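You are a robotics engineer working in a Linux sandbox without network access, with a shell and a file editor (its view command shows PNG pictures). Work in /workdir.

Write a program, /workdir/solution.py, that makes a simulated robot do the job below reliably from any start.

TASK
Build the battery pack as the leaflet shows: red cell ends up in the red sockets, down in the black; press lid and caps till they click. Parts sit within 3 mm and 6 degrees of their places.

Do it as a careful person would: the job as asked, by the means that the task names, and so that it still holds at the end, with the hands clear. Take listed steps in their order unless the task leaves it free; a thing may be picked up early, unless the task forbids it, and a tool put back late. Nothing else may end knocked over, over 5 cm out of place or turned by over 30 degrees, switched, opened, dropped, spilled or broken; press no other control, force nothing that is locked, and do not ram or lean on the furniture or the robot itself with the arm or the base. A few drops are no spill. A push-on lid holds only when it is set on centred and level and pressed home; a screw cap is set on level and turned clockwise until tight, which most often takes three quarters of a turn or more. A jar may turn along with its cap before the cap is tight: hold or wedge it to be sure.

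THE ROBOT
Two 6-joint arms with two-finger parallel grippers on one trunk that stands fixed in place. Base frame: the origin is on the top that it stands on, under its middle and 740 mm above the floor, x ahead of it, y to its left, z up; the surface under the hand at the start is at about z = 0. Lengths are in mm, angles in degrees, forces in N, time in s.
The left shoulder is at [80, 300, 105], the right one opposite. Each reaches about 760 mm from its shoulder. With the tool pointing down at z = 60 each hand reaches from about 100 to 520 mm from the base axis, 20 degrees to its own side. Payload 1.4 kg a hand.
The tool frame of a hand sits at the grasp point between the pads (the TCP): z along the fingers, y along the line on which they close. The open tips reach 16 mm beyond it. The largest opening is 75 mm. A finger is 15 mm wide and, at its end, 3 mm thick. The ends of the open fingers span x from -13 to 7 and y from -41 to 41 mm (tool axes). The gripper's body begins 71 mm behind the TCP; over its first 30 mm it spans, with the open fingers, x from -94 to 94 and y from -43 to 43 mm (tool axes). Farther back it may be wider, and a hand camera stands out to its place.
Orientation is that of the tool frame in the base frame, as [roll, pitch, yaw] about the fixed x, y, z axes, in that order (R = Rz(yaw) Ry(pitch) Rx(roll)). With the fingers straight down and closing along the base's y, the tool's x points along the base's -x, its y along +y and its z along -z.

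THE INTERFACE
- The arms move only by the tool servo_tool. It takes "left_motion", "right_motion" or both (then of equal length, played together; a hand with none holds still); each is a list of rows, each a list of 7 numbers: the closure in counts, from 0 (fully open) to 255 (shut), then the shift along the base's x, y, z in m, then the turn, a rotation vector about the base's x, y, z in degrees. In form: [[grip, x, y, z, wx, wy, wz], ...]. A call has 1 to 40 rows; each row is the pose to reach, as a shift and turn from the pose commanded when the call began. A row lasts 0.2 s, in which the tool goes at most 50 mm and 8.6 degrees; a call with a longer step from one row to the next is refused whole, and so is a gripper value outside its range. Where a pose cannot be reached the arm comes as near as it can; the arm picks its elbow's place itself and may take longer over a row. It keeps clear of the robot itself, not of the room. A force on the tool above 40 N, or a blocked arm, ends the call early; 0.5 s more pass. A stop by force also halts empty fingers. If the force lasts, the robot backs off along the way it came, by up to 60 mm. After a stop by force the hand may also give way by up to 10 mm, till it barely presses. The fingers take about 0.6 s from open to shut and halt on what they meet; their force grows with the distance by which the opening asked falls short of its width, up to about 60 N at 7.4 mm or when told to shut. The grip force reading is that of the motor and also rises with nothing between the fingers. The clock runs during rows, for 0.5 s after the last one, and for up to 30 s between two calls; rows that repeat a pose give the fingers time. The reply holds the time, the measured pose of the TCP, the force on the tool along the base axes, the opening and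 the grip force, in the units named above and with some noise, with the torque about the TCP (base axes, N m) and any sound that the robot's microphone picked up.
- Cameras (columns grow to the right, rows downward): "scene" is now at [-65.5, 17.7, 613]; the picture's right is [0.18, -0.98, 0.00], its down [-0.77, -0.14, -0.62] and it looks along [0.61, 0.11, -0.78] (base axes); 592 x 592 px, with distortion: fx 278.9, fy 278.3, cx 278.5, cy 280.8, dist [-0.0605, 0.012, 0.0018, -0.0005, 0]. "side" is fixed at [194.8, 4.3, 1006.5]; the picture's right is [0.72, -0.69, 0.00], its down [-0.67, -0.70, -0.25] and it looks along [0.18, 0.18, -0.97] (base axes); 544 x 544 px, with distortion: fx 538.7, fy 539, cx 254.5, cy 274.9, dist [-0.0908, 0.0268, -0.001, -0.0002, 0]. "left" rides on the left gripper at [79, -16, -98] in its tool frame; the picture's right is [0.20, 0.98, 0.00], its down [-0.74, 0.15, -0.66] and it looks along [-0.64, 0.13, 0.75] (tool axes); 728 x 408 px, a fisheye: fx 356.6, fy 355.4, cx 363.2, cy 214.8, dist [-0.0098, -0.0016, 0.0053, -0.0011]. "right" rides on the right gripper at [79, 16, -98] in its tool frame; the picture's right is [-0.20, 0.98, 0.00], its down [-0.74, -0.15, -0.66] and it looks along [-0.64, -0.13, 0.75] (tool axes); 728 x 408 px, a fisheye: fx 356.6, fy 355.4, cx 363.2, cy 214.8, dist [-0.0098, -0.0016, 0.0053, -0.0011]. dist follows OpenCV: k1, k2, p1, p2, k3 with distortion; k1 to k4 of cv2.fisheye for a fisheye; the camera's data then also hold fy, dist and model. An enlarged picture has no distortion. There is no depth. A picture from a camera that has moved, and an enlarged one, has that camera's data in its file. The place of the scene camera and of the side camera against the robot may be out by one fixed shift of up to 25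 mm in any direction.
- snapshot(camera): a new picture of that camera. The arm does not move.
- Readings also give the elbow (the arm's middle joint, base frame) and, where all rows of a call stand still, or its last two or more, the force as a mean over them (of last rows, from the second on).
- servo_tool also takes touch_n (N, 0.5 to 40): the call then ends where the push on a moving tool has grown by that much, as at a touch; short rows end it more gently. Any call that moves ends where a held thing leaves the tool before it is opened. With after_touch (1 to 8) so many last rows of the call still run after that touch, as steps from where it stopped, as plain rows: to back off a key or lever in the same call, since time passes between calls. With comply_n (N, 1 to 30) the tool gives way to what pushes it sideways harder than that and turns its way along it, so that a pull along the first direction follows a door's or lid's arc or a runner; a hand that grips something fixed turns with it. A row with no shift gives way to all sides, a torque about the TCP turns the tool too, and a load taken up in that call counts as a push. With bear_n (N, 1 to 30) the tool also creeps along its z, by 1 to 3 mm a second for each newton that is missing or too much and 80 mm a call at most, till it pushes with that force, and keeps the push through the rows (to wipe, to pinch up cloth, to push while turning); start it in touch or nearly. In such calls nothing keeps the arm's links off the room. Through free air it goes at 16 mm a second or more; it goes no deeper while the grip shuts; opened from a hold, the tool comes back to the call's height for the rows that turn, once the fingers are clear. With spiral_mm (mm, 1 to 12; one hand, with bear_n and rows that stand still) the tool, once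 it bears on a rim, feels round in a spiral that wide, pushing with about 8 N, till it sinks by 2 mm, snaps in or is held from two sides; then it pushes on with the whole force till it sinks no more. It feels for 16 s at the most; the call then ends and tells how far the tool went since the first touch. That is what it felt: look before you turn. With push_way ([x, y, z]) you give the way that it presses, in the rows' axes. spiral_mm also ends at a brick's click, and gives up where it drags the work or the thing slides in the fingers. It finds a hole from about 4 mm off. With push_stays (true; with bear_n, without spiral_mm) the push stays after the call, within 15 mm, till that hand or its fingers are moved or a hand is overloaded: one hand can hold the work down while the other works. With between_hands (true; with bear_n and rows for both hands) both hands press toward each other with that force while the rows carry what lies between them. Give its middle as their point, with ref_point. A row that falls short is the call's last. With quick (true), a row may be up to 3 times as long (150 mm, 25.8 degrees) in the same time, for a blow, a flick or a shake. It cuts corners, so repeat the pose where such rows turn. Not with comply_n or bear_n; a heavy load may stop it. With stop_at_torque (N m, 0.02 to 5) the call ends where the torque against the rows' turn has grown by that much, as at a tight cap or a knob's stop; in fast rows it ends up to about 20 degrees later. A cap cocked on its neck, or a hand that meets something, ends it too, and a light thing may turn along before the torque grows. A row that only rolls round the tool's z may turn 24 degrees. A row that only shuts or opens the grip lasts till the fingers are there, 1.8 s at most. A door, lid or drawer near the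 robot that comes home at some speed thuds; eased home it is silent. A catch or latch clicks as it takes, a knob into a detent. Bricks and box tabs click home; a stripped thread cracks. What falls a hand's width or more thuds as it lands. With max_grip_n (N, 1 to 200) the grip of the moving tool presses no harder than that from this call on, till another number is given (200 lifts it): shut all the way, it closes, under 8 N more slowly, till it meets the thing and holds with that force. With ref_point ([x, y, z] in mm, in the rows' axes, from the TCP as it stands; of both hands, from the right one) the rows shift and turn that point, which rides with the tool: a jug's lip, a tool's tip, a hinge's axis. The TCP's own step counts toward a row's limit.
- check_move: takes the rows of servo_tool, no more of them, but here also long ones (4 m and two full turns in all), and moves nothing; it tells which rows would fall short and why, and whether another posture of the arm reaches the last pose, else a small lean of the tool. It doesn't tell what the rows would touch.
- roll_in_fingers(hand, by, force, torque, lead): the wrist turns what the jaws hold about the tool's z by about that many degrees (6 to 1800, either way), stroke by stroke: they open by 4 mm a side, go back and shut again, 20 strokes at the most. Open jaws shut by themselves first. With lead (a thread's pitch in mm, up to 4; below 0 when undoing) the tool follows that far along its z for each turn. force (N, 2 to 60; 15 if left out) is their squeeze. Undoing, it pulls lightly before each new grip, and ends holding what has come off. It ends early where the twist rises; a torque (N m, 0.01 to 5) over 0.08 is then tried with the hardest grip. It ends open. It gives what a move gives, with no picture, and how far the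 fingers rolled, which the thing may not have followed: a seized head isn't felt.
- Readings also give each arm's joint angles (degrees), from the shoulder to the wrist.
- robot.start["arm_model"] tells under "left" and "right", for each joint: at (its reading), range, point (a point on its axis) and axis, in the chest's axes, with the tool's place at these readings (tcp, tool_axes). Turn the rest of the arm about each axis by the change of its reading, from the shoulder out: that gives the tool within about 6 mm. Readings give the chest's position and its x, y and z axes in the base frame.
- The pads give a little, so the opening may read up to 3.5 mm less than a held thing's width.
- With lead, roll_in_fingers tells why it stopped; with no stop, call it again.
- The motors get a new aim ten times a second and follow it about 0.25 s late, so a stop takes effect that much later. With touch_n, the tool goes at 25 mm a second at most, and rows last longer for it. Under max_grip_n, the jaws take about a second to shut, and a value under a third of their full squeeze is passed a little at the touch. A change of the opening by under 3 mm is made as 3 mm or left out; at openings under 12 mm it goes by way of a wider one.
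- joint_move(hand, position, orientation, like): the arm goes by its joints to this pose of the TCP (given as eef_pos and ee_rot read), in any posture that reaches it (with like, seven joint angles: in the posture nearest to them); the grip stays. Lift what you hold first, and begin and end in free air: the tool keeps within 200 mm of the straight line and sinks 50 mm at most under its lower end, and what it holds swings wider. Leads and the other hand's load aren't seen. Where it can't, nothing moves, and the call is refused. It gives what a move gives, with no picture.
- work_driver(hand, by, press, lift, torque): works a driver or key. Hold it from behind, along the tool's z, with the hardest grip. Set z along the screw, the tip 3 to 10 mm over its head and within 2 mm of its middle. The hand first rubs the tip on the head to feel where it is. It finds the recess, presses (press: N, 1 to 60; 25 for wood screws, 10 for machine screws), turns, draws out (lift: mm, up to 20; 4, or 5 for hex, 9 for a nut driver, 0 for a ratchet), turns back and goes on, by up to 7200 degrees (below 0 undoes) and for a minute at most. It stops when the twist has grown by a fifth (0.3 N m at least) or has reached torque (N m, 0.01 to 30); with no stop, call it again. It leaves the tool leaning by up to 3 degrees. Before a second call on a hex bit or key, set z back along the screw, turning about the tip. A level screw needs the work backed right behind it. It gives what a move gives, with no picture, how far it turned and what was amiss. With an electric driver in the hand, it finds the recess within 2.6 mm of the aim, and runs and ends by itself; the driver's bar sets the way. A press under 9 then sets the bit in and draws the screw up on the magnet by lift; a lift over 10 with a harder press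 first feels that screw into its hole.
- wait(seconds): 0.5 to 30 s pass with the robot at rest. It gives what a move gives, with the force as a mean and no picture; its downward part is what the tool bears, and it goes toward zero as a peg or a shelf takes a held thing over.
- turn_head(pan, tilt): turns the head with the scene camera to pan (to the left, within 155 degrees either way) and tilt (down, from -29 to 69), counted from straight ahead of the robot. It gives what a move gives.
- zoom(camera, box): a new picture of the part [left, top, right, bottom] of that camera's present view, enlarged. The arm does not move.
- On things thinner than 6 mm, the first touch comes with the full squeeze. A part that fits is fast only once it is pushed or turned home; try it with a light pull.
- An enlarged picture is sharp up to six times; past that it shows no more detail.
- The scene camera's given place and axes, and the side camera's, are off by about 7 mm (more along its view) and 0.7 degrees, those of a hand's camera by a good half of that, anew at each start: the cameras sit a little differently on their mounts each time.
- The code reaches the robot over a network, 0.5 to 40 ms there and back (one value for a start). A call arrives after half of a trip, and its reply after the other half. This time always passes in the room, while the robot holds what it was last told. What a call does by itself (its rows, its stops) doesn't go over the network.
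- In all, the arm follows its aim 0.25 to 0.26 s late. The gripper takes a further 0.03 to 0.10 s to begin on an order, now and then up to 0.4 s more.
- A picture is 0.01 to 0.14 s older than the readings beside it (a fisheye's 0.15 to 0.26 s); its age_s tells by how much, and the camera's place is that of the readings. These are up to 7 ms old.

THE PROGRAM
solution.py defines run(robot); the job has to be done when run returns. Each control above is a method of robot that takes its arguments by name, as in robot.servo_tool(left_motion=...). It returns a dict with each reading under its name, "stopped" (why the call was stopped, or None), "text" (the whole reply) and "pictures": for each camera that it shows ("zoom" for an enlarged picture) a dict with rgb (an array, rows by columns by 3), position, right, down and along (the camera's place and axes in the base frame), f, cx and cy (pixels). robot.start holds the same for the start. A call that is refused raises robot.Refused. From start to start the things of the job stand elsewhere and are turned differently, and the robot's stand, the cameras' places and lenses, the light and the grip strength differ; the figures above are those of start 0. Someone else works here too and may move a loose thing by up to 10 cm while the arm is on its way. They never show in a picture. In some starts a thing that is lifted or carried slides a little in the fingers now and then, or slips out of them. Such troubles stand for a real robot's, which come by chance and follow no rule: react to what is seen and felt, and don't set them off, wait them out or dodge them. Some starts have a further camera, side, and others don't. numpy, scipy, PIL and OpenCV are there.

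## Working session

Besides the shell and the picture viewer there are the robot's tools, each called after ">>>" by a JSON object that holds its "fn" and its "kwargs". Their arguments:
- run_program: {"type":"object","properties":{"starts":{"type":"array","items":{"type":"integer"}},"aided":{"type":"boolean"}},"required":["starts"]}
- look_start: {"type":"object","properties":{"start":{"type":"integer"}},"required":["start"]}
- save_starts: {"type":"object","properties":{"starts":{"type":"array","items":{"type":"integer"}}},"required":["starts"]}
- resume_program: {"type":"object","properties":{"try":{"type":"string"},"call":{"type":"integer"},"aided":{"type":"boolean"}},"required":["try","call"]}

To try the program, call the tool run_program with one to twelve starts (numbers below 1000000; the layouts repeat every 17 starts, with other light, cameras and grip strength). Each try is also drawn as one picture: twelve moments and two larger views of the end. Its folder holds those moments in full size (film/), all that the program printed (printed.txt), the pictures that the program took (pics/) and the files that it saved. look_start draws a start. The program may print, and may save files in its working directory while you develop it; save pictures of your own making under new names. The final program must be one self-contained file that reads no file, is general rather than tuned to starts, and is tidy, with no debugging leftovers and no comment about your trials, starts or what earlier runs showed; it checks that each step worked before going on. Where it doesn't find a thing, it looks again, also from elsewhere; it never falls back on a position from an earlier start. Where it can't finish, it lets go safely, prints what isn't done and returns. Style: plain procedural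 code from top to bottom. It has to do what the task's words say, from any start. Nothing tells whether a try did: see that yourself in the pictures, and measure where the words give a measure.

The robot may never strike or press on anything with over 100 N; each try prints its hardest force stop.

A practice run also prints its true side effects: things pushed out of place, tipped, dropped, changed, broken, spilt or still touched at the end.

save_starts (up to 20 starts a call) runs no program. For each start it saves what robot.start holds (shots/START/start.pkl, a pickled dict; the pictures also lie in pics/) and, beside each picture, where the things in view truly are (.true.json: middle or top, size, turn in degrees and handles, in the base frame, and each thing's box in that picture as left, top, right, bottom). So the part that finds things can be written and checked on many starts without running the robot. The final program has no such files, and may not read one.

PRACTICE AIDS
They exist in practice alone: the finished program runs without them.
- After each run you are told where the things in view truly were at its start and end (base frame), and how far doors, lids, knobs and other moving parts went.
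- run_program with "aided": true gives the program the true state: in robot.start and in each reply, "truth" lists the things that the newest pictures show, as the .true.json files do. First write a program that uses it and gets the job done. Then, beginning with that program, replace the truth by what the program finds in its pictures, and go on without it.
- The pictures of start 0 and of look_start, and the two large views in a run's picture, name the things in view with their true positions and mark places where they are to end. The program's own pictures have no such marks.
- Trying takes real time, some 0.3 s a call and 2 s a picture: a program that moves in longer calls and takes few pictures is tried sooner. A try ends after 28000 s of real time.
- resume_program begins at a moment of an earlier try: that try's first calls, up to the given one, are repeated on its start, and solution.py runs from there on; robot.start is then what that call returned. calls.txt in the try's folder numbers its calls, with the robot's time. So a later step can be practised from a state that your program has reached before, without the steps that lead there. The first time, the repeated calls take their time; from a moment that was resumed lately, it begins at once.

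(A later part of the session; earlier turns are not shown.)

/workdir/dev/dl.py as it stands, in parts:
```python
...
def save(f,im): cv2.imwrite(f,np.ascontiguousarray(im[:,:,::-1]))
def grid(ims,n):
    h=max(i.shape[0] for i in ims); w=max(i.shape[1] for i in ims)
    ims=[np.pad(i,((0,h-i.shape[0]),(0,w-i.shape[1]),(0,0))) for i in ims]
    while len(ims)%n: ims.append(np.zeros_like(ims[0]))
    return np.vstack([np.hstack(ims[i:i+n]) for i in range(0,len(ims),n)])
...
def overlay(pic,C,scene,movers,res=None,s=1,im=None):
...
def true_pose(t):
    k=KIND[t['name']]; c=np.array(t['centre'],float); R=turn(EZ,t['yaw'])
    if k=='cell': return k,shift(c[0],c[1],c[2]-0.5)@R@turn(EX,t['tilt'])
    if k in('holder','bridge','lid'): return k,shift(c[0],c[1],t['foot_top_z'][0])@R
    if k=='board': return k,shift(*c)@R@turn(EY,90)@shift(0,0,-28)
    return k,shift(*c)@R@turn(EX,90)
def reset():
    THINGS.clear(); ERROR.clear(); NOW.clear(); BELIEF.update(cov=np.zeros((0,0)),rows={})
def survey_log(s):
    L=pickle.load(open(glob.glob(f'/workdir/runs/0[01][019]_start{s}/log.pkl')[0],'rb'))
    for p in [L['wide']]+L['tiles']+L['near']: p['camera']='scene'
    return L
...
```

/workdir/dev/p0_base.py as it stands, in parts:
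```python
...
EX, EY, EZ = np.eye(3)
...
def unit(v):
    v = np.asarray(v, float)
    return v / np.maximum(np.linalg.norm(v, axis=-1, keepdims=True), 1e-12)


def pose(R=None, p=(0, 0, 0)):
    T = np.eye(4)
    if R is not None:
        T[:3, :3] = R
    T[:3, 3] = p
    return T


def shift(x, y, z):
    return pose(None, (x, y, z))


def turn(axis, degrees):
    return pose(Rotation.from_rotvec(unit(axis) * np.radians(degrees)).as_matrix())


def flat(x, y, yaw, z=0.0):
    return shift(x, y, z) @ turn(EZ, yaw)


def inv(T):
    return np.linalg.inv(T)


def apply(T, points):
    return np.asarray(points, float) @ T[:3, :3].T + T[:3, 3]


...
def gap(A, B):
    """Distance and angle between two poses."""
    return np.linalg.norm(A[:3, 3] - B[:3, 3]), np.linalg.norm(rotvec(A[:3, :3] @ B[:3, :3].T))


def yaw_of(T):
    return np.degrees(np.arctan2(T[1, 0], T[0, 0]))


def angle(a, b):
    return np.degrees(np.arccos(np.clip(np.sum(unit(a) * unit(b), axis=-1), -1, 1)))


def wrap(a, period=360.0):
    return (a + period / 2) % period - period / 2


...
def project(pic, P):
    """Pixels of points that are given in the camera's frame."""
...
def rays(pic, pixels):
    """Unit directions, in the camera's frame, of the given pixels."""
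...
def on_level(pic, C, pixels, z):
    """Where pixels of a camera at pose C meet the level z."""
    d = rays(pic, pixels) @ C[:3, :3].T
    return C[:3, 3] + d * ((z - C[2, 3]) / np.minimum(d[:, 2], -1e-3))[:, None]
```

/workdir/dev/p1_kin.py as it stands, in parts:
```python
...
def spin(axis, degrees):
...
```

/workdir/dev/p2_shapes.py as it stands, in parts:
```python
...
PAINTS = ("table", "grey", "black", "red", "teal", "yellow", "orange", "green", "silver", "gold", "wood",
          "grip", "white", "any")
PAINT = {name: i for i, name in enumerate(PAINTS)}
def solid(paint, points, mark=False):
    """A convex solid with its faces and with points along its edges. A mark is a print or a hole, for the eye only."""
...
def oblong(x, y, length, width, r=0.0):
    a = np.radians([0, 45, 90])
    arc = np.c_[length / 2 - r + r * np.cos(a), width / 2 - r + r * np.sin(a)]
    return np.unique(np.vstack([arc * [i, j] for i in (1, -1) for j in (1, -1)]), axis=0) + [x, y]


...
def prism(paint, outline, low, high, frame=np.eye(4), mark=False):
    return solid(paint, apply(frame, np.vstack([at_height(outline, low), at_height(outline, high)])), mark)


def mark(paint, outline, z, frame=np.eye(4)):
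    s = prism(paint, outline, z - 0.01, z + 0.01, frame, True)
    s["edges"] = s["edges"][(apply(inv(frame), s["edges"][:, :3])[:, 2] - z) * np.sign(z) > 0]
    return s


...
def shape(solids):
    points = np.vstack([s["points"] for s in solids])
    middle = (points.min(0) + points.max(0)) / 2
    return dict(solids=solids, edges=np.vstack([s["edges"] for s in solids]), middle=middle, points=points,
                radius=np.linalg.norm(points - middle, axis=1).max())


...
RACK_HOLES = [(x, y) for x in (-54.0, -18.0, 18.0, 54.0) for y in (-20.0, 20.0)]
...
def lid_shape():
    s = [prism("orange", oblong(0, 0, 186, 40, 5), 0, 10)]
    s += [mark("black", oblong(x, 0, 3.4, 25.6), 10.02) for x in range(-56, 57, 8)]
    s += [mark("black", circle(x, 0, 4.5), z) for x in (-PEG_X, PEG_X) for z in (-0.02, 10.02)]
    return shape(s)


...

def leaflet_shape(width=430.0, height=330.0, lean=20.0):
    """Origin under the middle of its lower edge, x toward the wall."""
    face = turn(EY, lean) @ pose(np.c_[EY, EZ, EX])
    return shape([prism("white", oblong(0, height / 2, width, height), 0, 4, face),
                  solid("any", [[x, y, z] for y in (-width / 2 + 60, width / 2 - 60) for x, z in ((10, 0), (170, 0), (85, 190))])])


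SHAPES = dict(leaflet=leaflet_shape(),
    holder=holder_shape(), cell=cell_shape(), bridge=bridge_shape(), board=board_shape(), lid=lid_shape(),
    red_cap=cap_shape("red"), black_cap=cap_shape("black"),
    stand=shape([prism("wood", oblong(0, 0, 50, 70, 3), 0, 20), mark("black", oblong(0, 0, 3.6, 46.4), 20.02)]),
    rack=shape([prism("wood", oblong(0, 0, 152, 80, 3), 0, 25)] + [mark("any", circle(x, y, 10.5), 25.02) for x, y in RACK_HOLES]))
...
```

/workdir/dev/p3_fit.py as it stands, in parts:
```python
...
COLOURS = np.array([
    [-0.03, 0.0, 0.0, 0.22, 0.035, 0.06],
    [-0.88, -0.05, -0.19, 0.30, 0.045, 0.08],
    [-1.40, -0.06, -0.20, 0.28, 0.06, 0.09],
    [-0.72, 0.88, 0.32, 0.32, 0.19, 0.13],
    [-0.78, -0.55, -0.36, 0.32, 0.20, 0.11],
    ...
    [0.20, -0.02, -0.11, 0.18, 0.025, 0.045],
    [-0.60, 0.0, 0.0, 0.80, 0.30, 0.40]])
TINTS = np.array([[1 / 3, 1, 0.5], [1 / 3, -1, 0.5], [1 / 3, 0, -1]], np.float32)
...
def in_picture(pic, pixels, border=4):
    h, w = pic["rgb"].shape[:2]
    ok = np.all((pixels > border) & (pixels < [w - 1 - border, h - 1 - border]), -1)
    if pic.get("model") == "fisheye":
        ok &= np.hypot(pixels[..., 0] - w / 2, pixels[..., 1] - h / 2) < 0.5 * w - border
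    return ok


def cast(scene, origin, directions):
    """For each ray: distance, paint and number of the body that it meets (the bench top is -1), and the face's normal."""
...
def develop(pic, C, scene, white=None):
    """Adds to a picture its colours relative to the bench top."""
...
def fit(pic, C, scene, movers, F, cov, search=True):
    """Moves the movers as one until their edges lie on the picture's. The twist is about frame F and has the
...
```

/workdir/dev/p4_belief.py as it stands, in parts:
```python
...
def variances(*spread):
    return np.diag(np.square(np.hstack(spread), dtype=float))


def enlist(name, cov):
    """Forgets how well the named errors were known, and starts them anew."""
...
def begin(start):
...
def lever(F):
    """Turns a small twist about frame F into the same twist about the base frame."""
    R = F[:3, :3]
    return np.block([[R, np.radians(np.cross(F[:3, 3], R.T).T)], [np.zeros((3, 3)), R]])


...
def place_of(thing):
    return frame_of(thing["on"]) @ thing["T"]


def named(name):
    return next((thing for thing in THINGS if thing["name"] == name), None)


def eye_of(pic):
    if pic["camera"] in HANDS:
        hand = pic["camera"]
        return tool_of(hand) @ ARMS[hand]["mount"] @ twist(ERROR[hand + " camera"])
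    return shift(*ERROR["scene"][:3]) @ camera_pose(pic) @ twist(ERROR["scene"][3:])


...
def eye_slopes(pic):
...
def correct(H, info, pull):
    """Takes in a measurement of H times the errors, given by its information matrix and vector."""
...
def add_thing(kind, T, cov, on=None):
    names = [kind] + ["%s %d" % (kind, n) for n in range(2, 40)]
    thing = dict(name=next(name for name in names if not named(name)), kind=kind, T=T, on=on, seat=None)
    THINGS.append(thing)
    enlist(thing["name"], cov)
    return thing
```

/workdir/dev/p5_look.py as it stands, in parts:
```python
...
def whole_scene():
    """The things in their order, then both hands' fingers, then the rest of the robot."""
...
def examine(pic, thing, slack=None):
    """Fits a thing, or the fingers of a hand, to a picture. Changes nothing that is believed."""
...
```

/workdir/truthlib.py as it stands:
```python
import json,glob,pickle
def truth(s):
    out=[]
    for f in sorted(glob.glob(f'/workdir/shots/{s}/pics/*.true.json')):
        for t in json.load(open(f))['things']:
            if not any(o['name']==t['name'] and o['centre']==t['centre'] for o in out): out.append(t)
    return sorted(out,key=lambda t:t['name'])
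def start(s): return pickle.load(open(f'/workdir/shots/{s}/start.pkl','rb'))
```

View /tmp/a.png

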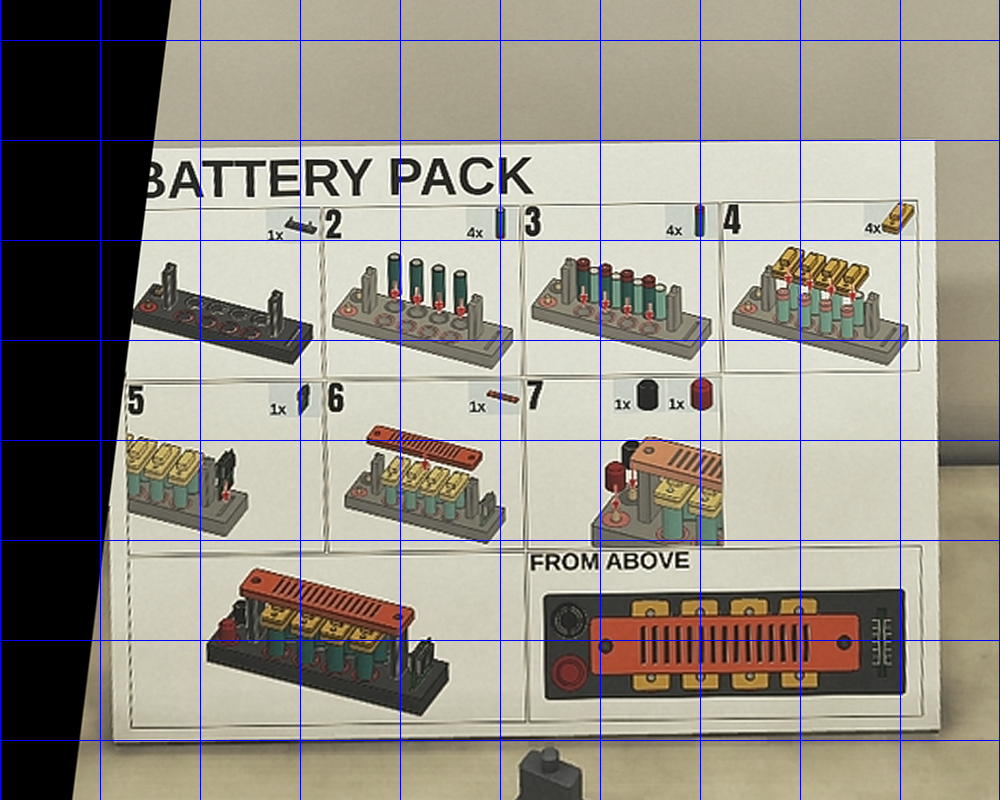

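```bash
cd /workdir/dev; python - <<'E'
s=open('p2_shapes.py').read()
a=s.index('def leaflet_shape'); b=s.index('SHAPES = dict(')
s=s[:a]+'''def leaflet_shape():
    """Origin under the middle of its lower edge, x out of its printed face. The wall is behind it."""
    face = shift(0, 0, 6) @ turn(EY, -30) @ pose(np.c_[EY, EZ, EX])
    s = [prism("white", oblong(0, 148.5, 420, 297), -3, 1, face),
         solid("any", [[x, y, z] for y in (-150, 150) for x, z in ((-10, 0), (-190, 0), (-125, 200))]),
         mark("black", oblong(100, 48, 181, 54), 1.06, face), mark("orange", oblong(101, 48, 134, 29), 1.09, face),
         mark("any", oblong(101, 48, 100, 46), 1.075, face), mark("any", oblong(-100, 281, 206, 22), 1.03, face)]
    for u, v in ((-150, 212), (-52, 212), (48, 212), (147, 212), (-165, 122), (-52, 124), (70, 120), (-100, 46)):
        s += [mark("any", oblong(u, v + 4, 94, 56, 20), 1.03, face), mark("ink", oblong(u, v - 2, 52, 18), 1.06, face)]
    return shape(s)


'''+s[b:]
s=s.replace('"grip", "white", "any")','"grip", "white", "ink", "any")')
open('p2_shapes.py','w').write(s)
s=open('p3_fit.py').read()
s=s.replace("    [-0.60, 0.0, 0.0, 0.80, 0.30, 0.40]])","    [-0.80, 0.0, -0.05, 0.28, 0.30, 0.30],\n    [-0.60, 0.0, 0.0, 0.80, 0.30, 0.40]])")
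open('p3_fit.py','w').write(s)
E
cat > p6_find.py <<'E'


# ---------------------------------------------------------------- finding things anywhere in a picture

KIT = dict(leaflet=1, holder=1, rack=1, lid=1, stand=1, cell=8, bridge=4, board=1, red_cap=1, black_cap=1)
MAIN_PAINT = dict(leaflet="white", holder="grey", rack="wood", lid="orange", stand="wood", cell="teal",
                  bridge="yellow", board="green", red_cap="red", black_cap="black")
GRID = dict(leaflet=25, holder=10, rack=8, lid=7, stand=6, cell=3.5, bridge=4.5, board=5, red_cap=3.5, black_cap=3.5)
UP, OVER, SIDE, END = np.eye(4), turn(EX, 180), turn(EY, 90), turn(EX, 90)
LYING = dict(leaflet=[(UP, 360)], holder=[(UP, 360)], rack=[(UP, 180)], stand=[(UP, 180)], board=[(SIDE, 360), (OVER, 180)],
             lid=[(UP, 180), (OVER, 180), (END, 360)], cell=[(UP, 0), (OVER, 0), (SIDE, 360)],
             bridge=[(UP, 180), (OVER, 180), (SIDE, 360), (END, 360)],
             red_cap=[(SIDE, 360), (UP, 0), (OVER, 0)], black_cap=[(SIDE, 360), (UP, 0), (OVER, 0)])
WALL_BEHIND = 225.0
BARE = np.zeros((130, 200), bool)


def skin_of(form):
    """Points spread evenly over a shape, with their normals and paints."""
    found, up = [], shift(0, 0, 1e5)
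    size = np.ptp(form["points"], axis=0)
    spacing = np.sqrt(2 * size @ np.roll(size, 1) / 500)
    for way in np.vstack([np.eye(3), -np.eye(3)]):
        u, v = np.roll(way, 1), np.roll(way, 2)
        a, b = np.mgrid[-form["radius"]:form["radius"]:spacing, -form["radius"]:form["radius"]:spacing].reshape(2, -1, 1)
        eye = apply(up, form["middle"] + 2e4 * way)
        d = unit(a * u + b * v - 2e4 * way)
        depth, paint, body, normal = cast([(form, up)], eye, d)
        found.append(np.c_[apply(inv(up), eye + d * depth[:, None]), normal, paint][(body == 0) & (normal @ way > 0.7)])
    found = np.random.default_rng(0).permutation(np.vstack(found))
    return dict(points=found[:, :3], normals=found[:, 3:6], paints=found[:, 6].astype(int), area=spacing ** 2)


SKINS = {kind: skin_of(form) for kind, form in SHAPES.items()}


def resting(kind, R):
    """The pose in which a thing, turned so, rests on the bench with its middle over the origin."""
    if kind in ("leaflet", "holder"):
        return R
    middle = apply(R, SHAPES[kind]["middle"])
    return shift(-middle[0], -middle[1], -apply(R, SHAPES[kind]["points"])[:, 2].min()) @ R


def lacking(kind):
    return KIT[kind] - sum(thing["kind"] == kind for thing in THINGS)


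def bench_cells(points):
    return tuple(np.clip((points[..., :2] + [250, 1000]) // 10, 0, np.array(BARE.shape) - 1).astype(int).T)


def within_work(points):
    """Within reach of an arm, and not behind the wall."""
    ok = np.hypot(points[..., 0] - 60, np.abs(points[..., 1]) - 300) < 880
    if named("leaflet"):
        ok &= apply(inv(place_of(named("leaflet"))), points)[..., 0] > -WALL_BEHIND
    return ok


def bench_room(points):
    """How far points lie inside the edge of the bench, as far as it has been seen."""
    cells = np.argwhere(BARE) * 10.0 + [-245, -995]
    if len(cells) < 500:
        return np.full(len(points), 1e3)
    sides = ConvexHull(cells).equations
    return -(points[:, :2] @ sides[:, :2].T + sides[:, 2]).max(1)


def votes_of(pic):
    """For a thinned picture: how far each pixel speaks for each paint (-1 to 1; 0 where it is hidden or explained)."""
    C, scene, step = eye_of(pic), whole_scene(), pic["step"]
    colours = pic["colours"][::step, ::step]
    h, w = colours.shape[:2]
    px = np.mgrid[:h, :w][::-1].reshape(2, -1).T * step
    d = rays(pic, px) @ C[:3, :3].T
    ground = on_level(pic, C, px, 0)
    useful = in_picture(pic, px, 2) & (within_work(ground) | within_work(on_level(pic, C, px, min(260, C[2, 3] / 2))))
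    body = np.full(h * w, len(scene))
    body[useful] = cast(scene, C[:3, 3], d[useful])[2]
    body = body.reshape(h, w)
    z = np.linalg.norm((colours[:, :, None] - COLOURS[:, :3]) / COLOURS[:, 3:], axis=-1)
    plain = z[..., [PAINT[p] for p in ("table", "grey", "black", "red", "teal", "yellow", "orange", "green", "wood")]]
    votes = np.clip(np.minimum(np.minimum(4 - z, z[..., :1] - z), plain.min(-1, keepdims=True) + 2 - z), -1, 1)
    votes = np.maximum(votes, np.where(z[..., :1] > 5, -0.4, -1))
    known = cv2.dilate((body >= len(THINGS)).astype(np.uint8), np.ones((5, 5), np.uint8)) > 0
    for number, thing in enumerate(THINGS):
        if np.any(body == number):
            own = np.unique(SKINS[thing["kind"]]["paints"])
            own = own[own != PAINT["any"]]
            near = cv2.dilate((body == number).astype(np.uint8), np.ones((5, 5), np.uint8)) > 0
            known |= near & ((votes[..., own].max(-1) > -0.3) | (thing["kind"] == "leaflet"))
    votes[known] = 0
    votes[..., PAINT["any"]] = 0
    bare = ((body < 0) & (z[..., 0] < 2.5) & (z[..., 0] < z[..., PAINT["white"]])).astype(np.uint8)
    return dict(votes=votes, known=known, ground=ground, px=px, bare=cv2.erode(bare, np.ones((3, 3), np.uint8)) > 0)


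def note_bare(votes):
    """Adds to the map of the bare bench what a picture shows of it."""
    count, labels, sizes, _ = cv2.connectedComponentsWithStats(cv2.dilate(votes["bare"].astype(np.uint8), np.ones((3, 3), np.uint8)))
    large = np.isin(labels, 1 + np.flatnonzero(sizes[1:, 4] > 0.15 * sizes[1:, 4].max(initial=0)))
    ground = votes["ground"][(large & votes["bare"]).ravel()]
    BARE[bench_cells(ground[within_work(ground)])] = True


def rate(pic, votes, kind, T, most=150):
    """For many poses: the area that speaks for the thing, that as a share of the area in view, and the share in view."""
    skin, C = SKINS[kind], eye_of(pic)
    k = np.flatnonzero(skin["paints"] != PAINT["any"])
    area, k = skin["area"] * max(len(k) / most, 1), k[:most]
    M = (inv(C) @ T).astype(np.float32)
    P = skin["points"][k].astype(np.float32) @ M[:, :3, :3].transpose(0, 2, 1) + M[:, None, :3, 3]
    weight = np.maximum(-np.einsum("tij,nj,ti->tn", M[:, :3, :3], skin["normals"][k], unit(M[:, :3, 3]), optimize=True), 0)
    h, w = votes["known"].shape
    u, v = np.moveaxis(np.clip(np.rint(project(pic, P) / pic["step"]), 0, [w - 1, h - 1]).astype(int), -1, 0)
    total, shown = np.sum(weight * votes["votes"][v, u, skin["paints"][k]], 1), np.sum(weight * ~votes["known"][v, u], 1)
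    return total * area, total / np.maximum(shown, 1e-6), shown / np.maximum(weight.sum(1), 1e-6)


def flats(x, y, yaw):
    T = np.tile(np.eye(4), (len(x), 1, 1))
    T[:, :3, :3], T[:, 0, 3], T[:, 1, 3] = spin(2, yaw), x, y
    return T


def seeds_of(pic, votes, kind, height):
    """Places on a grid near which the picture shows the main paint of a thing, and nothing known."""
    shown = (votes["votes"][..., PAINT[MAIN_PAINT[kind]]] > 0.5).astype(np.uint8)
    shown = cv2.morphologyEx(shown, cv2.MORPH_OPEN, np.ones((2, 2), np.uint8))
    points = on_level(pic, eye_of(pic), votes["px"][shown.ravel() > 0], height) if shown.any() else np.zeros((0, 3))
    points = points[within_work(points) & (np.linalg.norm(points - eye_of(pic)[:3, 3], axis=1) < 4 * pic["f"])]
    points = points[(bench_room(points) > -10) | (kind == "leaflet")]
    return np.unique(np.rint(points[:, :2] / GRID[kind]), axis=0) * GRID[kind]


def guesses(pic, votes, kind):
    """The poses, at rest on the bench or in the rack, that the colours speak for."""
    rng, found, form = np.random.default_rng(0), [], SHAPES[kind]
    for number, (R, period) in enumerate(LYING[kind]):
        rest = resting(kind, R)
        rest = shift(*-apply(rest, form["middle"])[:2], 0) @ rest
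        seeds = seeds_of(pic, votes, kind, 25 if kind == "holder" else apply(rest, form["middle"])[2])
        seeds = seeds[rng.permutation(len(seeds))[:900]]
        if not len(seeds):
            continue
        pitch = np.clip(np.degrees(1.5 * GRID[kind] / form["radius"]), 8, 20)
        yaws = np.arange(0, max(period, 1), pitch)
        tried = np.c_[np.repeat(seeds, len(yaws), 0), np.tile(yaws, len(seeds))]
        score = np.concatenate([rate(pic, votes, kind, flats(*part.T) @ rest, 70)[0]
                                for part in np.array_split(tried, len(tried) // 4000 + 1)])
        for _ in range(2 + 2 * KIT[kind]):
            best = tried[score.argmax()]
            if score.max() <= 0:
                break
            score[(np.linalg.norm(tried[:, :2] - best[:2], axis=1) < 3 * GRID[kind]) & (np.abs(wrap(tried[:, 2] - best[2])) < 60)] = 0
            for spread in (0.8, 0.4, 0.2):
                near = best + spread * rng.normal(size=(40, 3)) * [GRID[kind], GRID[kind], pitch * (period > 0)]
                best = near[np.argsort(-rate(pic, votes, kind, flats(*near.T) @ rest, 400)[0])[:4]].mean(0)
            found.append((flat(*best) @ rest, 1.0 if number == 0 else 0.85))
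    if kind == "cell" and named("rack"):
        found += [(place_of(named("rack")) @ shift(x, y, 37.5) @ R, 1.5) for x, y in RACK_HOLES for R in (UP, OVER)]
    return found


def rest_spread(kind, T):
    """How well the pose of a thing is known from its resting alone. Hard by another thing it may lean on that."""
    low = apply(T, SKINS[kind]["points"])
    leans = kind not in ("leaflet", "holder", "rack", "stand") and any(
        other["on"] is None and other["kind"] not in ("leaflet", "rack")
        and np.min(np.linalg.norm(low[:, None, :2] - apply(other["T"], SKINS[other["kind"]]["points"][:250])[:, :2], axis=-1)) < 3
        for other in THINGS if np.linalg.norm(other["T"][:2, 3] - T[:2, 3]) < 200)
    height, tilt = (2.5, 5.0) if leans else (0.3, 1.0) if kind in ("board", "leaflet") or low[:, 2].min() > 3 else (0.2, 0.25)
    return variances(300, 300, height, tilt, tilt, 100)


def trial(pic, kind, T, slack=1.0):
    """Fits a thing that is only supposed to be at T. Gives its pose and how much of its outline was found."""
    scene, form, C = whole_scene() + [(SHAPES[kind], T)], SHAPES[kind], eye_of(pic)
    F = shift(*apply(T, form["middle"]))
    cov = np.minimum(rest_spread(kind, T), slack ** 2 * variances([0.6 * GRID[kind]] * 3, [np.degrees(0.8 * GRID[kind] / form["radius"])] * 3))
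    H = inv(lever(F)) @ eye_slopes(pic)
    seen = fit(pic, C, scene, [len(scene) - 1], F, cov + H @ BELIEF["cov"] @ H.T * np.outer(*[[0, 0, 1, 1, 1, 0]] * 2))
    return (T, 0.0) if seen is None or seen["count"] < 10 else (seen["move"] @ T, seen["share"])


def find_in(pic, kinds):
    """Adds the lacking things of these kinds that the picture shows."""
    votes, added = None, []
    for kind in kinds:
        if lacking(kind) <= 0:
            continue
        votes = votes or votes_of(pic)
        options = guesses(pic, votes, kind)
        while options and lacking(kind) > 0:
            votes = votes or votes_of(pic)
            poses = np.array([T for T, _ in options])
            area, share, shown = rate(pic, votes, kind, poses, 400)
            area *= np.array([weight for _, weight in options]) * (share > 0.3) * (shown > 0.35)
            if area.max() <= 0:
                break
            middles = poses[:, :3, :3] @ SHAPES[kind]["middle"] + poses[:, :3, 3]
            sights = unit(middles - eye_of(pic)[:3, 3])
            apart = np.linalg.norm(np.cross(sights, middles[area.argmax()] - eye_of(pic)[:3, 3]), axis=1)
            rivals = [i for i in np.argsort(-area)[:12] if apart[i] < 2.5 * GRID[kind] and area[i] > 0.6 * area.max()][:4]
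            fitted = [trial(pic, kind, poses[i]) for i in rivals]
            colour = rate(pic, votes, kind, np.array([T for T, _ in fitted]), 400)[1]
            merit = [edges + c + 0.5 * area[i] / area.max() for (_, edges), c, i in zip(fitted, colour, rivals)]
            best = int(np.argmax(merit))
            T, edges = fitted[best]
            trace("guess", kind, T[:3, 3], "area", area[rivals], "edges", [round(e, 2) for _, e in fitted], "colour", colour, "shown", shown[rivals])
            if edges > 0.3 and colour[best] > 0.35 and edges + colour[best] > 0.95:
                added.append(adopt(pic, kind, T, poses[rivals[best]]))
                votes = None
            options = [option for i, option in enumerate(options) if i not in rivals and area[i] > 0]
    return added


def adopt(pic, kind, T, rest):
    """Takes a thing that was fitted at T, resting as in the pose rest, into what is believed."""
    cov = rest_spread(kind, rest)
    thing = add_thing(kind, T, variances([4] * 3, [6] * 3))
    seen = examine(pic, thing)
    enlist(thing["name"], variances([300] * 3, [100] * 3))
    if seen:
        correct(seen["H"], seen["info"], seen["pull"])
    up = thing["T"][:3, :3] @ rest[2, :3]
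    off = np.r_[0, 0, rest[2, 3] - thing["T"][2, 3], np.degrees(np.cross(up, EZ))]
    info = inv(cov) * np.diag([0, 0, 1, 1, 1, 0])
    correct(np.eye(len(BELIEF["cov"]))[BELIEF["rows"][thing["name"]]], info, info @ off)
    return thing
E
cat >> dl.py <<'E'
TRACE=[None]
def trace(*a):
    if TRACE[0] is not None: print(*a,file=TRACE[0],flush=True)
E
cat > t12.py <<'E'
from dl import *
import time
starts=[int(a) for a in sys.argv[1:]]
if len(starts)<3: TRACE[0]=sys.stdout
ims=[]
for s in starts:
    reset(); BARE[:]=False; L=survey_log(s); begin(L['start']); t0=time.time()
    w=L['wide']; w['step']=2; develop(w,eye_of(w),whole_scene())
    find_in(w,['leaflet']); note_bare(votes_of(w)); find_in(w,['holder','rack','lid','stand']); t1=time.time()
    for p in L['tiles']+L['near']:
        p['step']=3; develop(p,None,None,w['white']); find_in(p,list(KIT)[1:])
    errs=[]
    for t in L['truth']:
        k,T=true_pose(t); c=[x for x in THINGS if x['kind']==k]
        if not c: errs.append(k+' none'); continue
        x=min(c,key=lambda x:gap(x['T'],T)[0]); d=gap(x['T'],T)[0]; a=angle(x['T'][:3,2],T[:3,2])
        if d>25 or a>10: errs.append(f'{k} {T[:3,3]} {d:.0f} {a:.0f}')
    print(s,'time',round(t1-t0,1),round(time.time()-t1,1),'lacking',{k:lacking(k) for k in KIT if lacking(k)},errs,'leaflet',named('leaflet') and (named('leaflet')['T'][:3,3],round(yaw_of(named('leaflet')['T']))),flush=True)
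    ims.append(overlay(w,eye_of(w),whole_scene(),list(range(len(THINGS))),s=1.5)[60:660])
    pickle.dump([(t['kind'],t['T']) for t in THINGS]+[ERROR['scene']],open(f'/tmp/found{s}.pkl','wb'))
save('/tmp/a.png',grid(ims[:4],2))
E
python t12.py 3
```

```text
guess leaflet [552.96  68.03  14.21] area [48064.66] edges [np.float64(0.83)] colour [0.69] shown [1.]
guess holder [387.61 192.81  -2.46] area [11872.18  7822.75] edges [np.float64(0.69), np.float64(0.56)] colour [0.69 0.52] shown [1. 1.]
guess rack [615.48 342.25  -1.21] area [3940.07 3811.69 2752.8 ] edges [np.float64(0.68), np.float64(0.7), np.float64(0.62)] colour [0.53 0.51 0.49] shown [0.99 0.98 0.99]
guess lid [272.77 222.43  10.59] area [4874.53 4503.15 4388.12 3245.62] edges [np.float64(0.88), np.float64(0.55), np.float64(0.87), np.float64(0.64)] colour [0.86 0.63 0.86 0.6 ] shown [1. 1. 1. 1.]
guess stand [329.53  10.36  -1.3 ] area [3457.89 3257.51 2254.8 ] edges [np.float64(0.95), np.float64(0.95), np.float64(0.92)] colour [0.86 0.87 0.85] shown [1. 1. 1.]
guess cell [627.51 509.03  32.11] area [922.63 671.55] edges [np.float64(0.86), np.float64(0.9)] colour [0.82 0.8 ] shown [0.99 0.99]
guess cell [597.64 357.63  36.95] area [910.97] edges [np.float64(0.66)] colour [0.83] shown [0.76]
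guess cell [572.34 309.8   37.26] area [833.23 508.71] edges [np.float64(0.92), np.float64(0.47)] colour [0.77 0.43] shown [0.78 0.8 ]
guess cell [529.52 457.6   33.29] area [791.98 728.95] edges [np.float64(0.79), np.float64(0.79)] colour [0.81 0.83] shown [0.98 0.96]
guess cell [513.26 123.79  32.21] area [710.26 641.79 628.19] edges [np.float64(0.94), np.float64(0.96), np.float64(0.94)] colour [0.82 0.85 0.81] shown [1. 1. 1.]
guess cell [409.79 334.07  32.66] area [725.35] edges [np.float64(0.95)] colour [0.77] shown [1.]
guess cell [677.01 338.88  37.85] area [696.27 470.23 460.44] edges [np.float64(0.89), np.float64(0.9), np.float64(0.9)] colour [0.78 0.75 0.77] shown [0.73 0.84 0.78]
guess board [450.67 122.73   6.66] area [1809.7] edges [np.float64(0.81)] colour [0.86] shown [1.]
guess black_cap [ 607.11 -188.96   11.9 ] area [364.74 358.61 353.03 319.12] edges [np.float64(0.01), np.float64(0.02), np.float64(0.15), np.float64(0.02)] colour [0.93 0.9  0.97 0.95] shown [0.99 1.   1.   1.  ]
guess black_cap [ 606.   -186.28   10.13] area [317.81 279.36 269.16 260.36] edges [np.float64(0.08), np.float64(0.0), np.float64(0.01), np.float64(0.02)] colour [0.91 0.86 0.87 0.81] shown [1. 1. 1. 1.]
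guess black_cap [ 594.59 -202.88   11.3 ] area [278.66] edges [np.float64(0.0)] colour [0.84] shown [1.]
guess black_cap [ 595.77 -191.82   11.43] area [248.54 237.26] edges [np.float64(0.0), np.float64(0.02)] colour [0.75 0.77] shown [0.99 1.  ]
guess black_cap [ 588.54 -212.27   11.59] area [209.84] edges [np.float64(0.01)] colour [0.71] shown [1.]
guess cell [-60.23  20.9   32.66] area [46.58] edges [np.float64(0.1)] colour [0.56] shown [0.38]
guess bridge [254.95 -31.43  -1.86] area [1922.98 1699.98 1623.97 1436.58] edges [np.float64(0.82), np.float64(0.79), np.float64(0.79), np.float64(0.31)] colour [0.98 0.98 0.91 0.91] shown [1. 1. 1. 1.]
guess bridge [121.07  97.76  -3.17] area [1801.65 1553.59 1423.97 1369.34] edges [np.float64(0.93), np.float64(0.94), np.float64(0.83), np.float64(0.93)] colour [0.94 0.93 0.88 0.94] shown [1. 1. 1. 1.]
guess bridge [ 129.79 -115.73   -3.81] area [1610.51 1461.97 1376.55 1314.24] edges [np.float64(0.91), np.float64(0.93), np.float64(0.84), np.float64(0.91)] colour [0.99 0.99 0.9  0.99] shown [1. 1. 1. 1.]
guess bridge [ 282.12 -155.83   21.58] area [457.05] edges [np.float64(0.92)] colour [0.97] shown [0.39]
guess black_cap [202.07  34.83   8.1 ] area [301.81 289.99 282.15 267.51] edges [np.float64(0.99), np.float64(0.96), np.float64(0.91), np.float64(0.94)] colour [0.88 0.88 0.85 0.81] shown [1. 1. 1. 1.]
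guess red_cap [272.53 363.52   9.31] area [172.46 171.97 147.31 120.03] edges [np.float64(0.72), np.float64(0.83), np.float64(0.78), np.float64(0.51)] colour [0.83 0.89 0.89 0.22] shown [0.6  0.6  0.54 0.64]
guess cell [630.04 367.7   36.44] area [313.26] edges [np.float64(0.88)] colour [0.75] shown [0.36]
3 time 4.8 9.6 lacking {} ['bridge [ 290. -170.    0.] 27 180', 'lid [271. 213.   0.] 16 180', 'red_cap [270. 353.   9.] 11 179'] leaflet (array([553.43,  71.43,   0.18]), 135)
```

```bash
cd /workdir/dev; python - <<'E'
s=open('p6_find.py').read()
s=s.replace("found.append((flat(*best) @ rest, 1.0 if number == 0 else 0.85))","found.append((flat(*best) @ rest, 1.0 if number == 0 else 0.7))")
s=s.replace("def find_in(pic, kinds):","def find_in(pic, kinds, least=0.6):")
s=s.replace("(share > 0.3) * (shown > 0.35)","(share > 0.3) * (shown > least)")
s=s.replace("area[i] > 0.6 * area.max()][:4]","area[i] > 0.5 * area.max()][:4]")
s=s.replace("[round(e, 2) for _, e in fitted]","np.array([e for _, e in fitted])")
open('p6_find.py','w').write(s)
s=open('t12.py').read()
s=s.replace("    errs=[]","    for p in L['near']: find_in(p,list(KIT)[1:],0.3)\n    errs=[]").replace("if d>25 or a>10:","if d>25 or (a>10 and not(k=='red_cap' and a>170)):")
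open('t12.py','w').write(s)
E
export OMP_NUM_THREADS=1 OPENBLAS_NUM_THREADS=1; (python t12.py 0 1 2 3 4 5 6 7 8 > /tmp/o1 &  python t12.py 9 10 11 12 13 14 15 16 > /tmp/o2; wait); cat /tmp/o1 /tmp/o2
```

```text
0 time 4.1 25.5 lacking {'cell': 1} ['cell [728.  426.   32.5] 207 180', 'lid [371. 442.   0.] 13 180'] leaflet (array([537.11,  79.7 ,   0.03]), 135)
1 time 4.3 21.9 lacking {'leaflet': 1, 'cell': 1} ['cell [524.  312.   32.5] 126 180', 'bridge [ 586. -357.    0.] 25 180', 'lid [113.  54.   0.] 12 180', 'red_cap [ 391. -340.    9.] 310 105'] leaflet None
2 time 3.5 19.3 lacking {'rack': 1, 'cell': 3} ['cell [687.  512.   32.5] 161 91', 'cell [341.  445.   32.5] 79 0', 'cell [763.  368.   37.5] 58 89', 'cell [709.  372.   37.5] 53 179', 'cell [683.  348.   37.5] 38 179', 'cell [684.  294.   37.5] 34 179', 'lid [231. 336.   0.] 14 180', 'red_cap [249. -61.   9.] 606 87'] leaflet (array([678.04, 185.11,   0.12]), 135)
3 time 3.5 11.1 lacking {} ['lid [271. 213.   0.] 16 180'] leaflet (array([553.55,  71.6 ,   0.17]), 135)
4 time 3.1 18.3 lacking {} ['cell [197.  575.   32.5] 113 88', 'cell [294.  533.   32.5] 34 88', 'cell [367.  514.   37.5] 33 90', 'cell [335.  438.   37.5] 39 1', 'bridge [ 240. -143.    0.] 182 0', 'board [217.42 111.69   9.  ] 56 176', 'lid [197. 255.   0.] 14 180'] leaflet (array([563.98, 246.76,   0.02]), 177)
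5 time 3.9 19.1 lacking {} ['cell [576.  366.   37.5] 41 180', 'bridge [135. 176.   0.] 93 0', 'bridge [ 269. -105.    0.] 308 0', 'lid [190. 340.   0.] 29 91'] leaflet (array([527.53,  95.01,  -0.11]), 135)
6 time 3.5 9.1 lacking {'leaflet': 1} ['cell [143.  109.   37.5] 9 11', 'lid [380. -62.   0.] 11 180'] leaflet None
7 time 4.0 19.2 lacking {} ['cell [569.  539.   32.5] 46 89', 'cell [566.  381.   37.5] 30 1', 'lid [339. 385.   0.] 25 90', 'red_cap [94. 16.  9.] 777 116'] leaflet (array([533.03,  12.46,  -0.04]), 131)
8 time 3.8 20.5 lacking {'cell': 4} ['cell [654.  480.   32.5] 95 0', 'cell [569.  507.   32.5] 108 0', 'cell [587.  404.   37.5] 13 180', 'cell [533.  403.   37.5] 44 0', 'cell [515.  323.   37.5] 46 0', 'lid [205. 305.   0.] 15 180'] leaflet (array([556.44,  96.9 ,  -0.06]), 126)
9 time 4.6 11.7 lacking {} ['lid [ 293. -489.    0.] 20 180'] leaflet (array([494.09, -74.1 ,   0.13]), -134)
10 time 4.0 9.8 lacking {} ['cell [313.  409.   32.5] 71 1', 'lid [154.  41.   0.] 16 180'] leaflet (array([556.06,  22.94,   0.08]), -177)
11 time 3.9 9.9 lacking {} ['lid [ 261. -320.    0.] 17 180'] leaflet (array([ 581.23, -164.47,    0.16]), -136)
12 time 3.8 7.4 lacking {'leaflet': 1} ['lid [443. -70.   0.] 22 180'] leaflet None
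13 time 2.7 16.1 lacking {'bridge': 3} ['bridge [ 437. -478.    0.] 258 0', 'bridge [ 710. -332.    0.] 204 0', 'bridge [ 635. -624.    0.] 401 0', 'lid [ 243. -365.    0.] 13 178', 'red_cap [ 657. -539.    9.] 497 172'] leaflet (array([ 541.73, -132.74,    0.08]), -134)
14 time 2.3 13.0 lacking {'rack': 1, 'lid': 1, 'cell': 4} ['cell [544.  442.   32.5] 93 90', 'cell [464.  459.   32.5] 29 90', 'cell [694.  356.   37.5] 94 179', 'cell [641.  346.   37.5] 66 179', 'cell [622.  315.   37.5] 39 179', 'cell [637.  264.   37.5] 17 179', 'lid none'] leaflet (array([563.93,  77.47,   0.13]), 131)
15 time 3.4 14.5 lacking {} ['lid [354. 559.   0.] 11 180'] leaflet (array([439.51, 110.01,   0.16]), 136)
16 time 3.4 20.2 lacking {} ['cell [550.  406.   37.5] 33 178', 'cell [549.  352.   37.5] 30 178', 'lid [337. 423.   0.] 15 180'] leaflet (array([528.01,  96.68,  -0.02]), 134)
```

```bash
cd /workdir/dev; python - <<'E'
s=open('p2_shapes.py').read()
s=s.replace('s += [mark("black", oblong(x, 0, 3.4, 25.6), 10.02) for x in range(-56, 57, 8)]','s += [mark("any", oblong(x, 0, 3.4, 25.6), z) for x in range(-56, 57, 8) for z in (-0.02, 10.02)]')
open('p2_shapes.py','w').write(s)
E
cat > t13.py <<'E'
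from dl import *
import time
starts=[int(a) for a in sys.argv[1:]]
if len(starts)<5: TRACE[0]=sys.stdout
ims=[]
for s in starts:
    reset(); BARE[:]=False; d=start(s); begin(d); t0=time.time()
    w=d['pictures']['scene']; w['camera']='scene'; w['step']=2; develop(w,eye_of(w),whole_scene())
    find_in(w,['leaflet'],0.25)
    print(s,w['white'],named('leaflet') and (named('leaflet')['T'][:3,3],round(yaw_of(named('leaflet')['T']))),flush=True)
    v=votes_of(w); im=np.clip(128+127*v['votes'][...,[PAINT['white'],PAINT['ink'],PAINT['orange']]],0,255).astype(np.uint8)
    ims+=[overlay(w,eye_of(w),whole_scene(),[0]) if THINGS else w['rgb'],cv2.resize(im,None,fx=2,fy=2)]
save('/tmp/a.png',grid([i[:400] for i in ims[0:6:2]+ims[1:6:2]],3))
E
python t13.py 1 6 12
```

```text
guess leaflet [544.66  25.19  11.32] area [27142.46] edges [0.72] colour [0.32] shown [1.]
guess leaflet [849.27  67.76 -13.87] area [26734.94] edges [0.13] colour [0.24] shown [0.89]
guess leaflet [ 824.19 -121.86   24.46] area [14870.15] edges [0.16] colour [0.11] shown [0.89]
1 [5.23 0.03 0.19] None
guess leaflet [291.02 552.01  -1.19] area [1533.09] edges [0.6] colour [0.97] shown [0.25]
6 [4.97 0.07 0.24] (array([255.  , 536.88,  -0.01]), 44)
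guess leaflet [ 717.28 -300.16  -14.75] area [4307.07] edges [0.05] colour [0.23] shown [0.61]
12 [5.04 0.03 0.18] None
```

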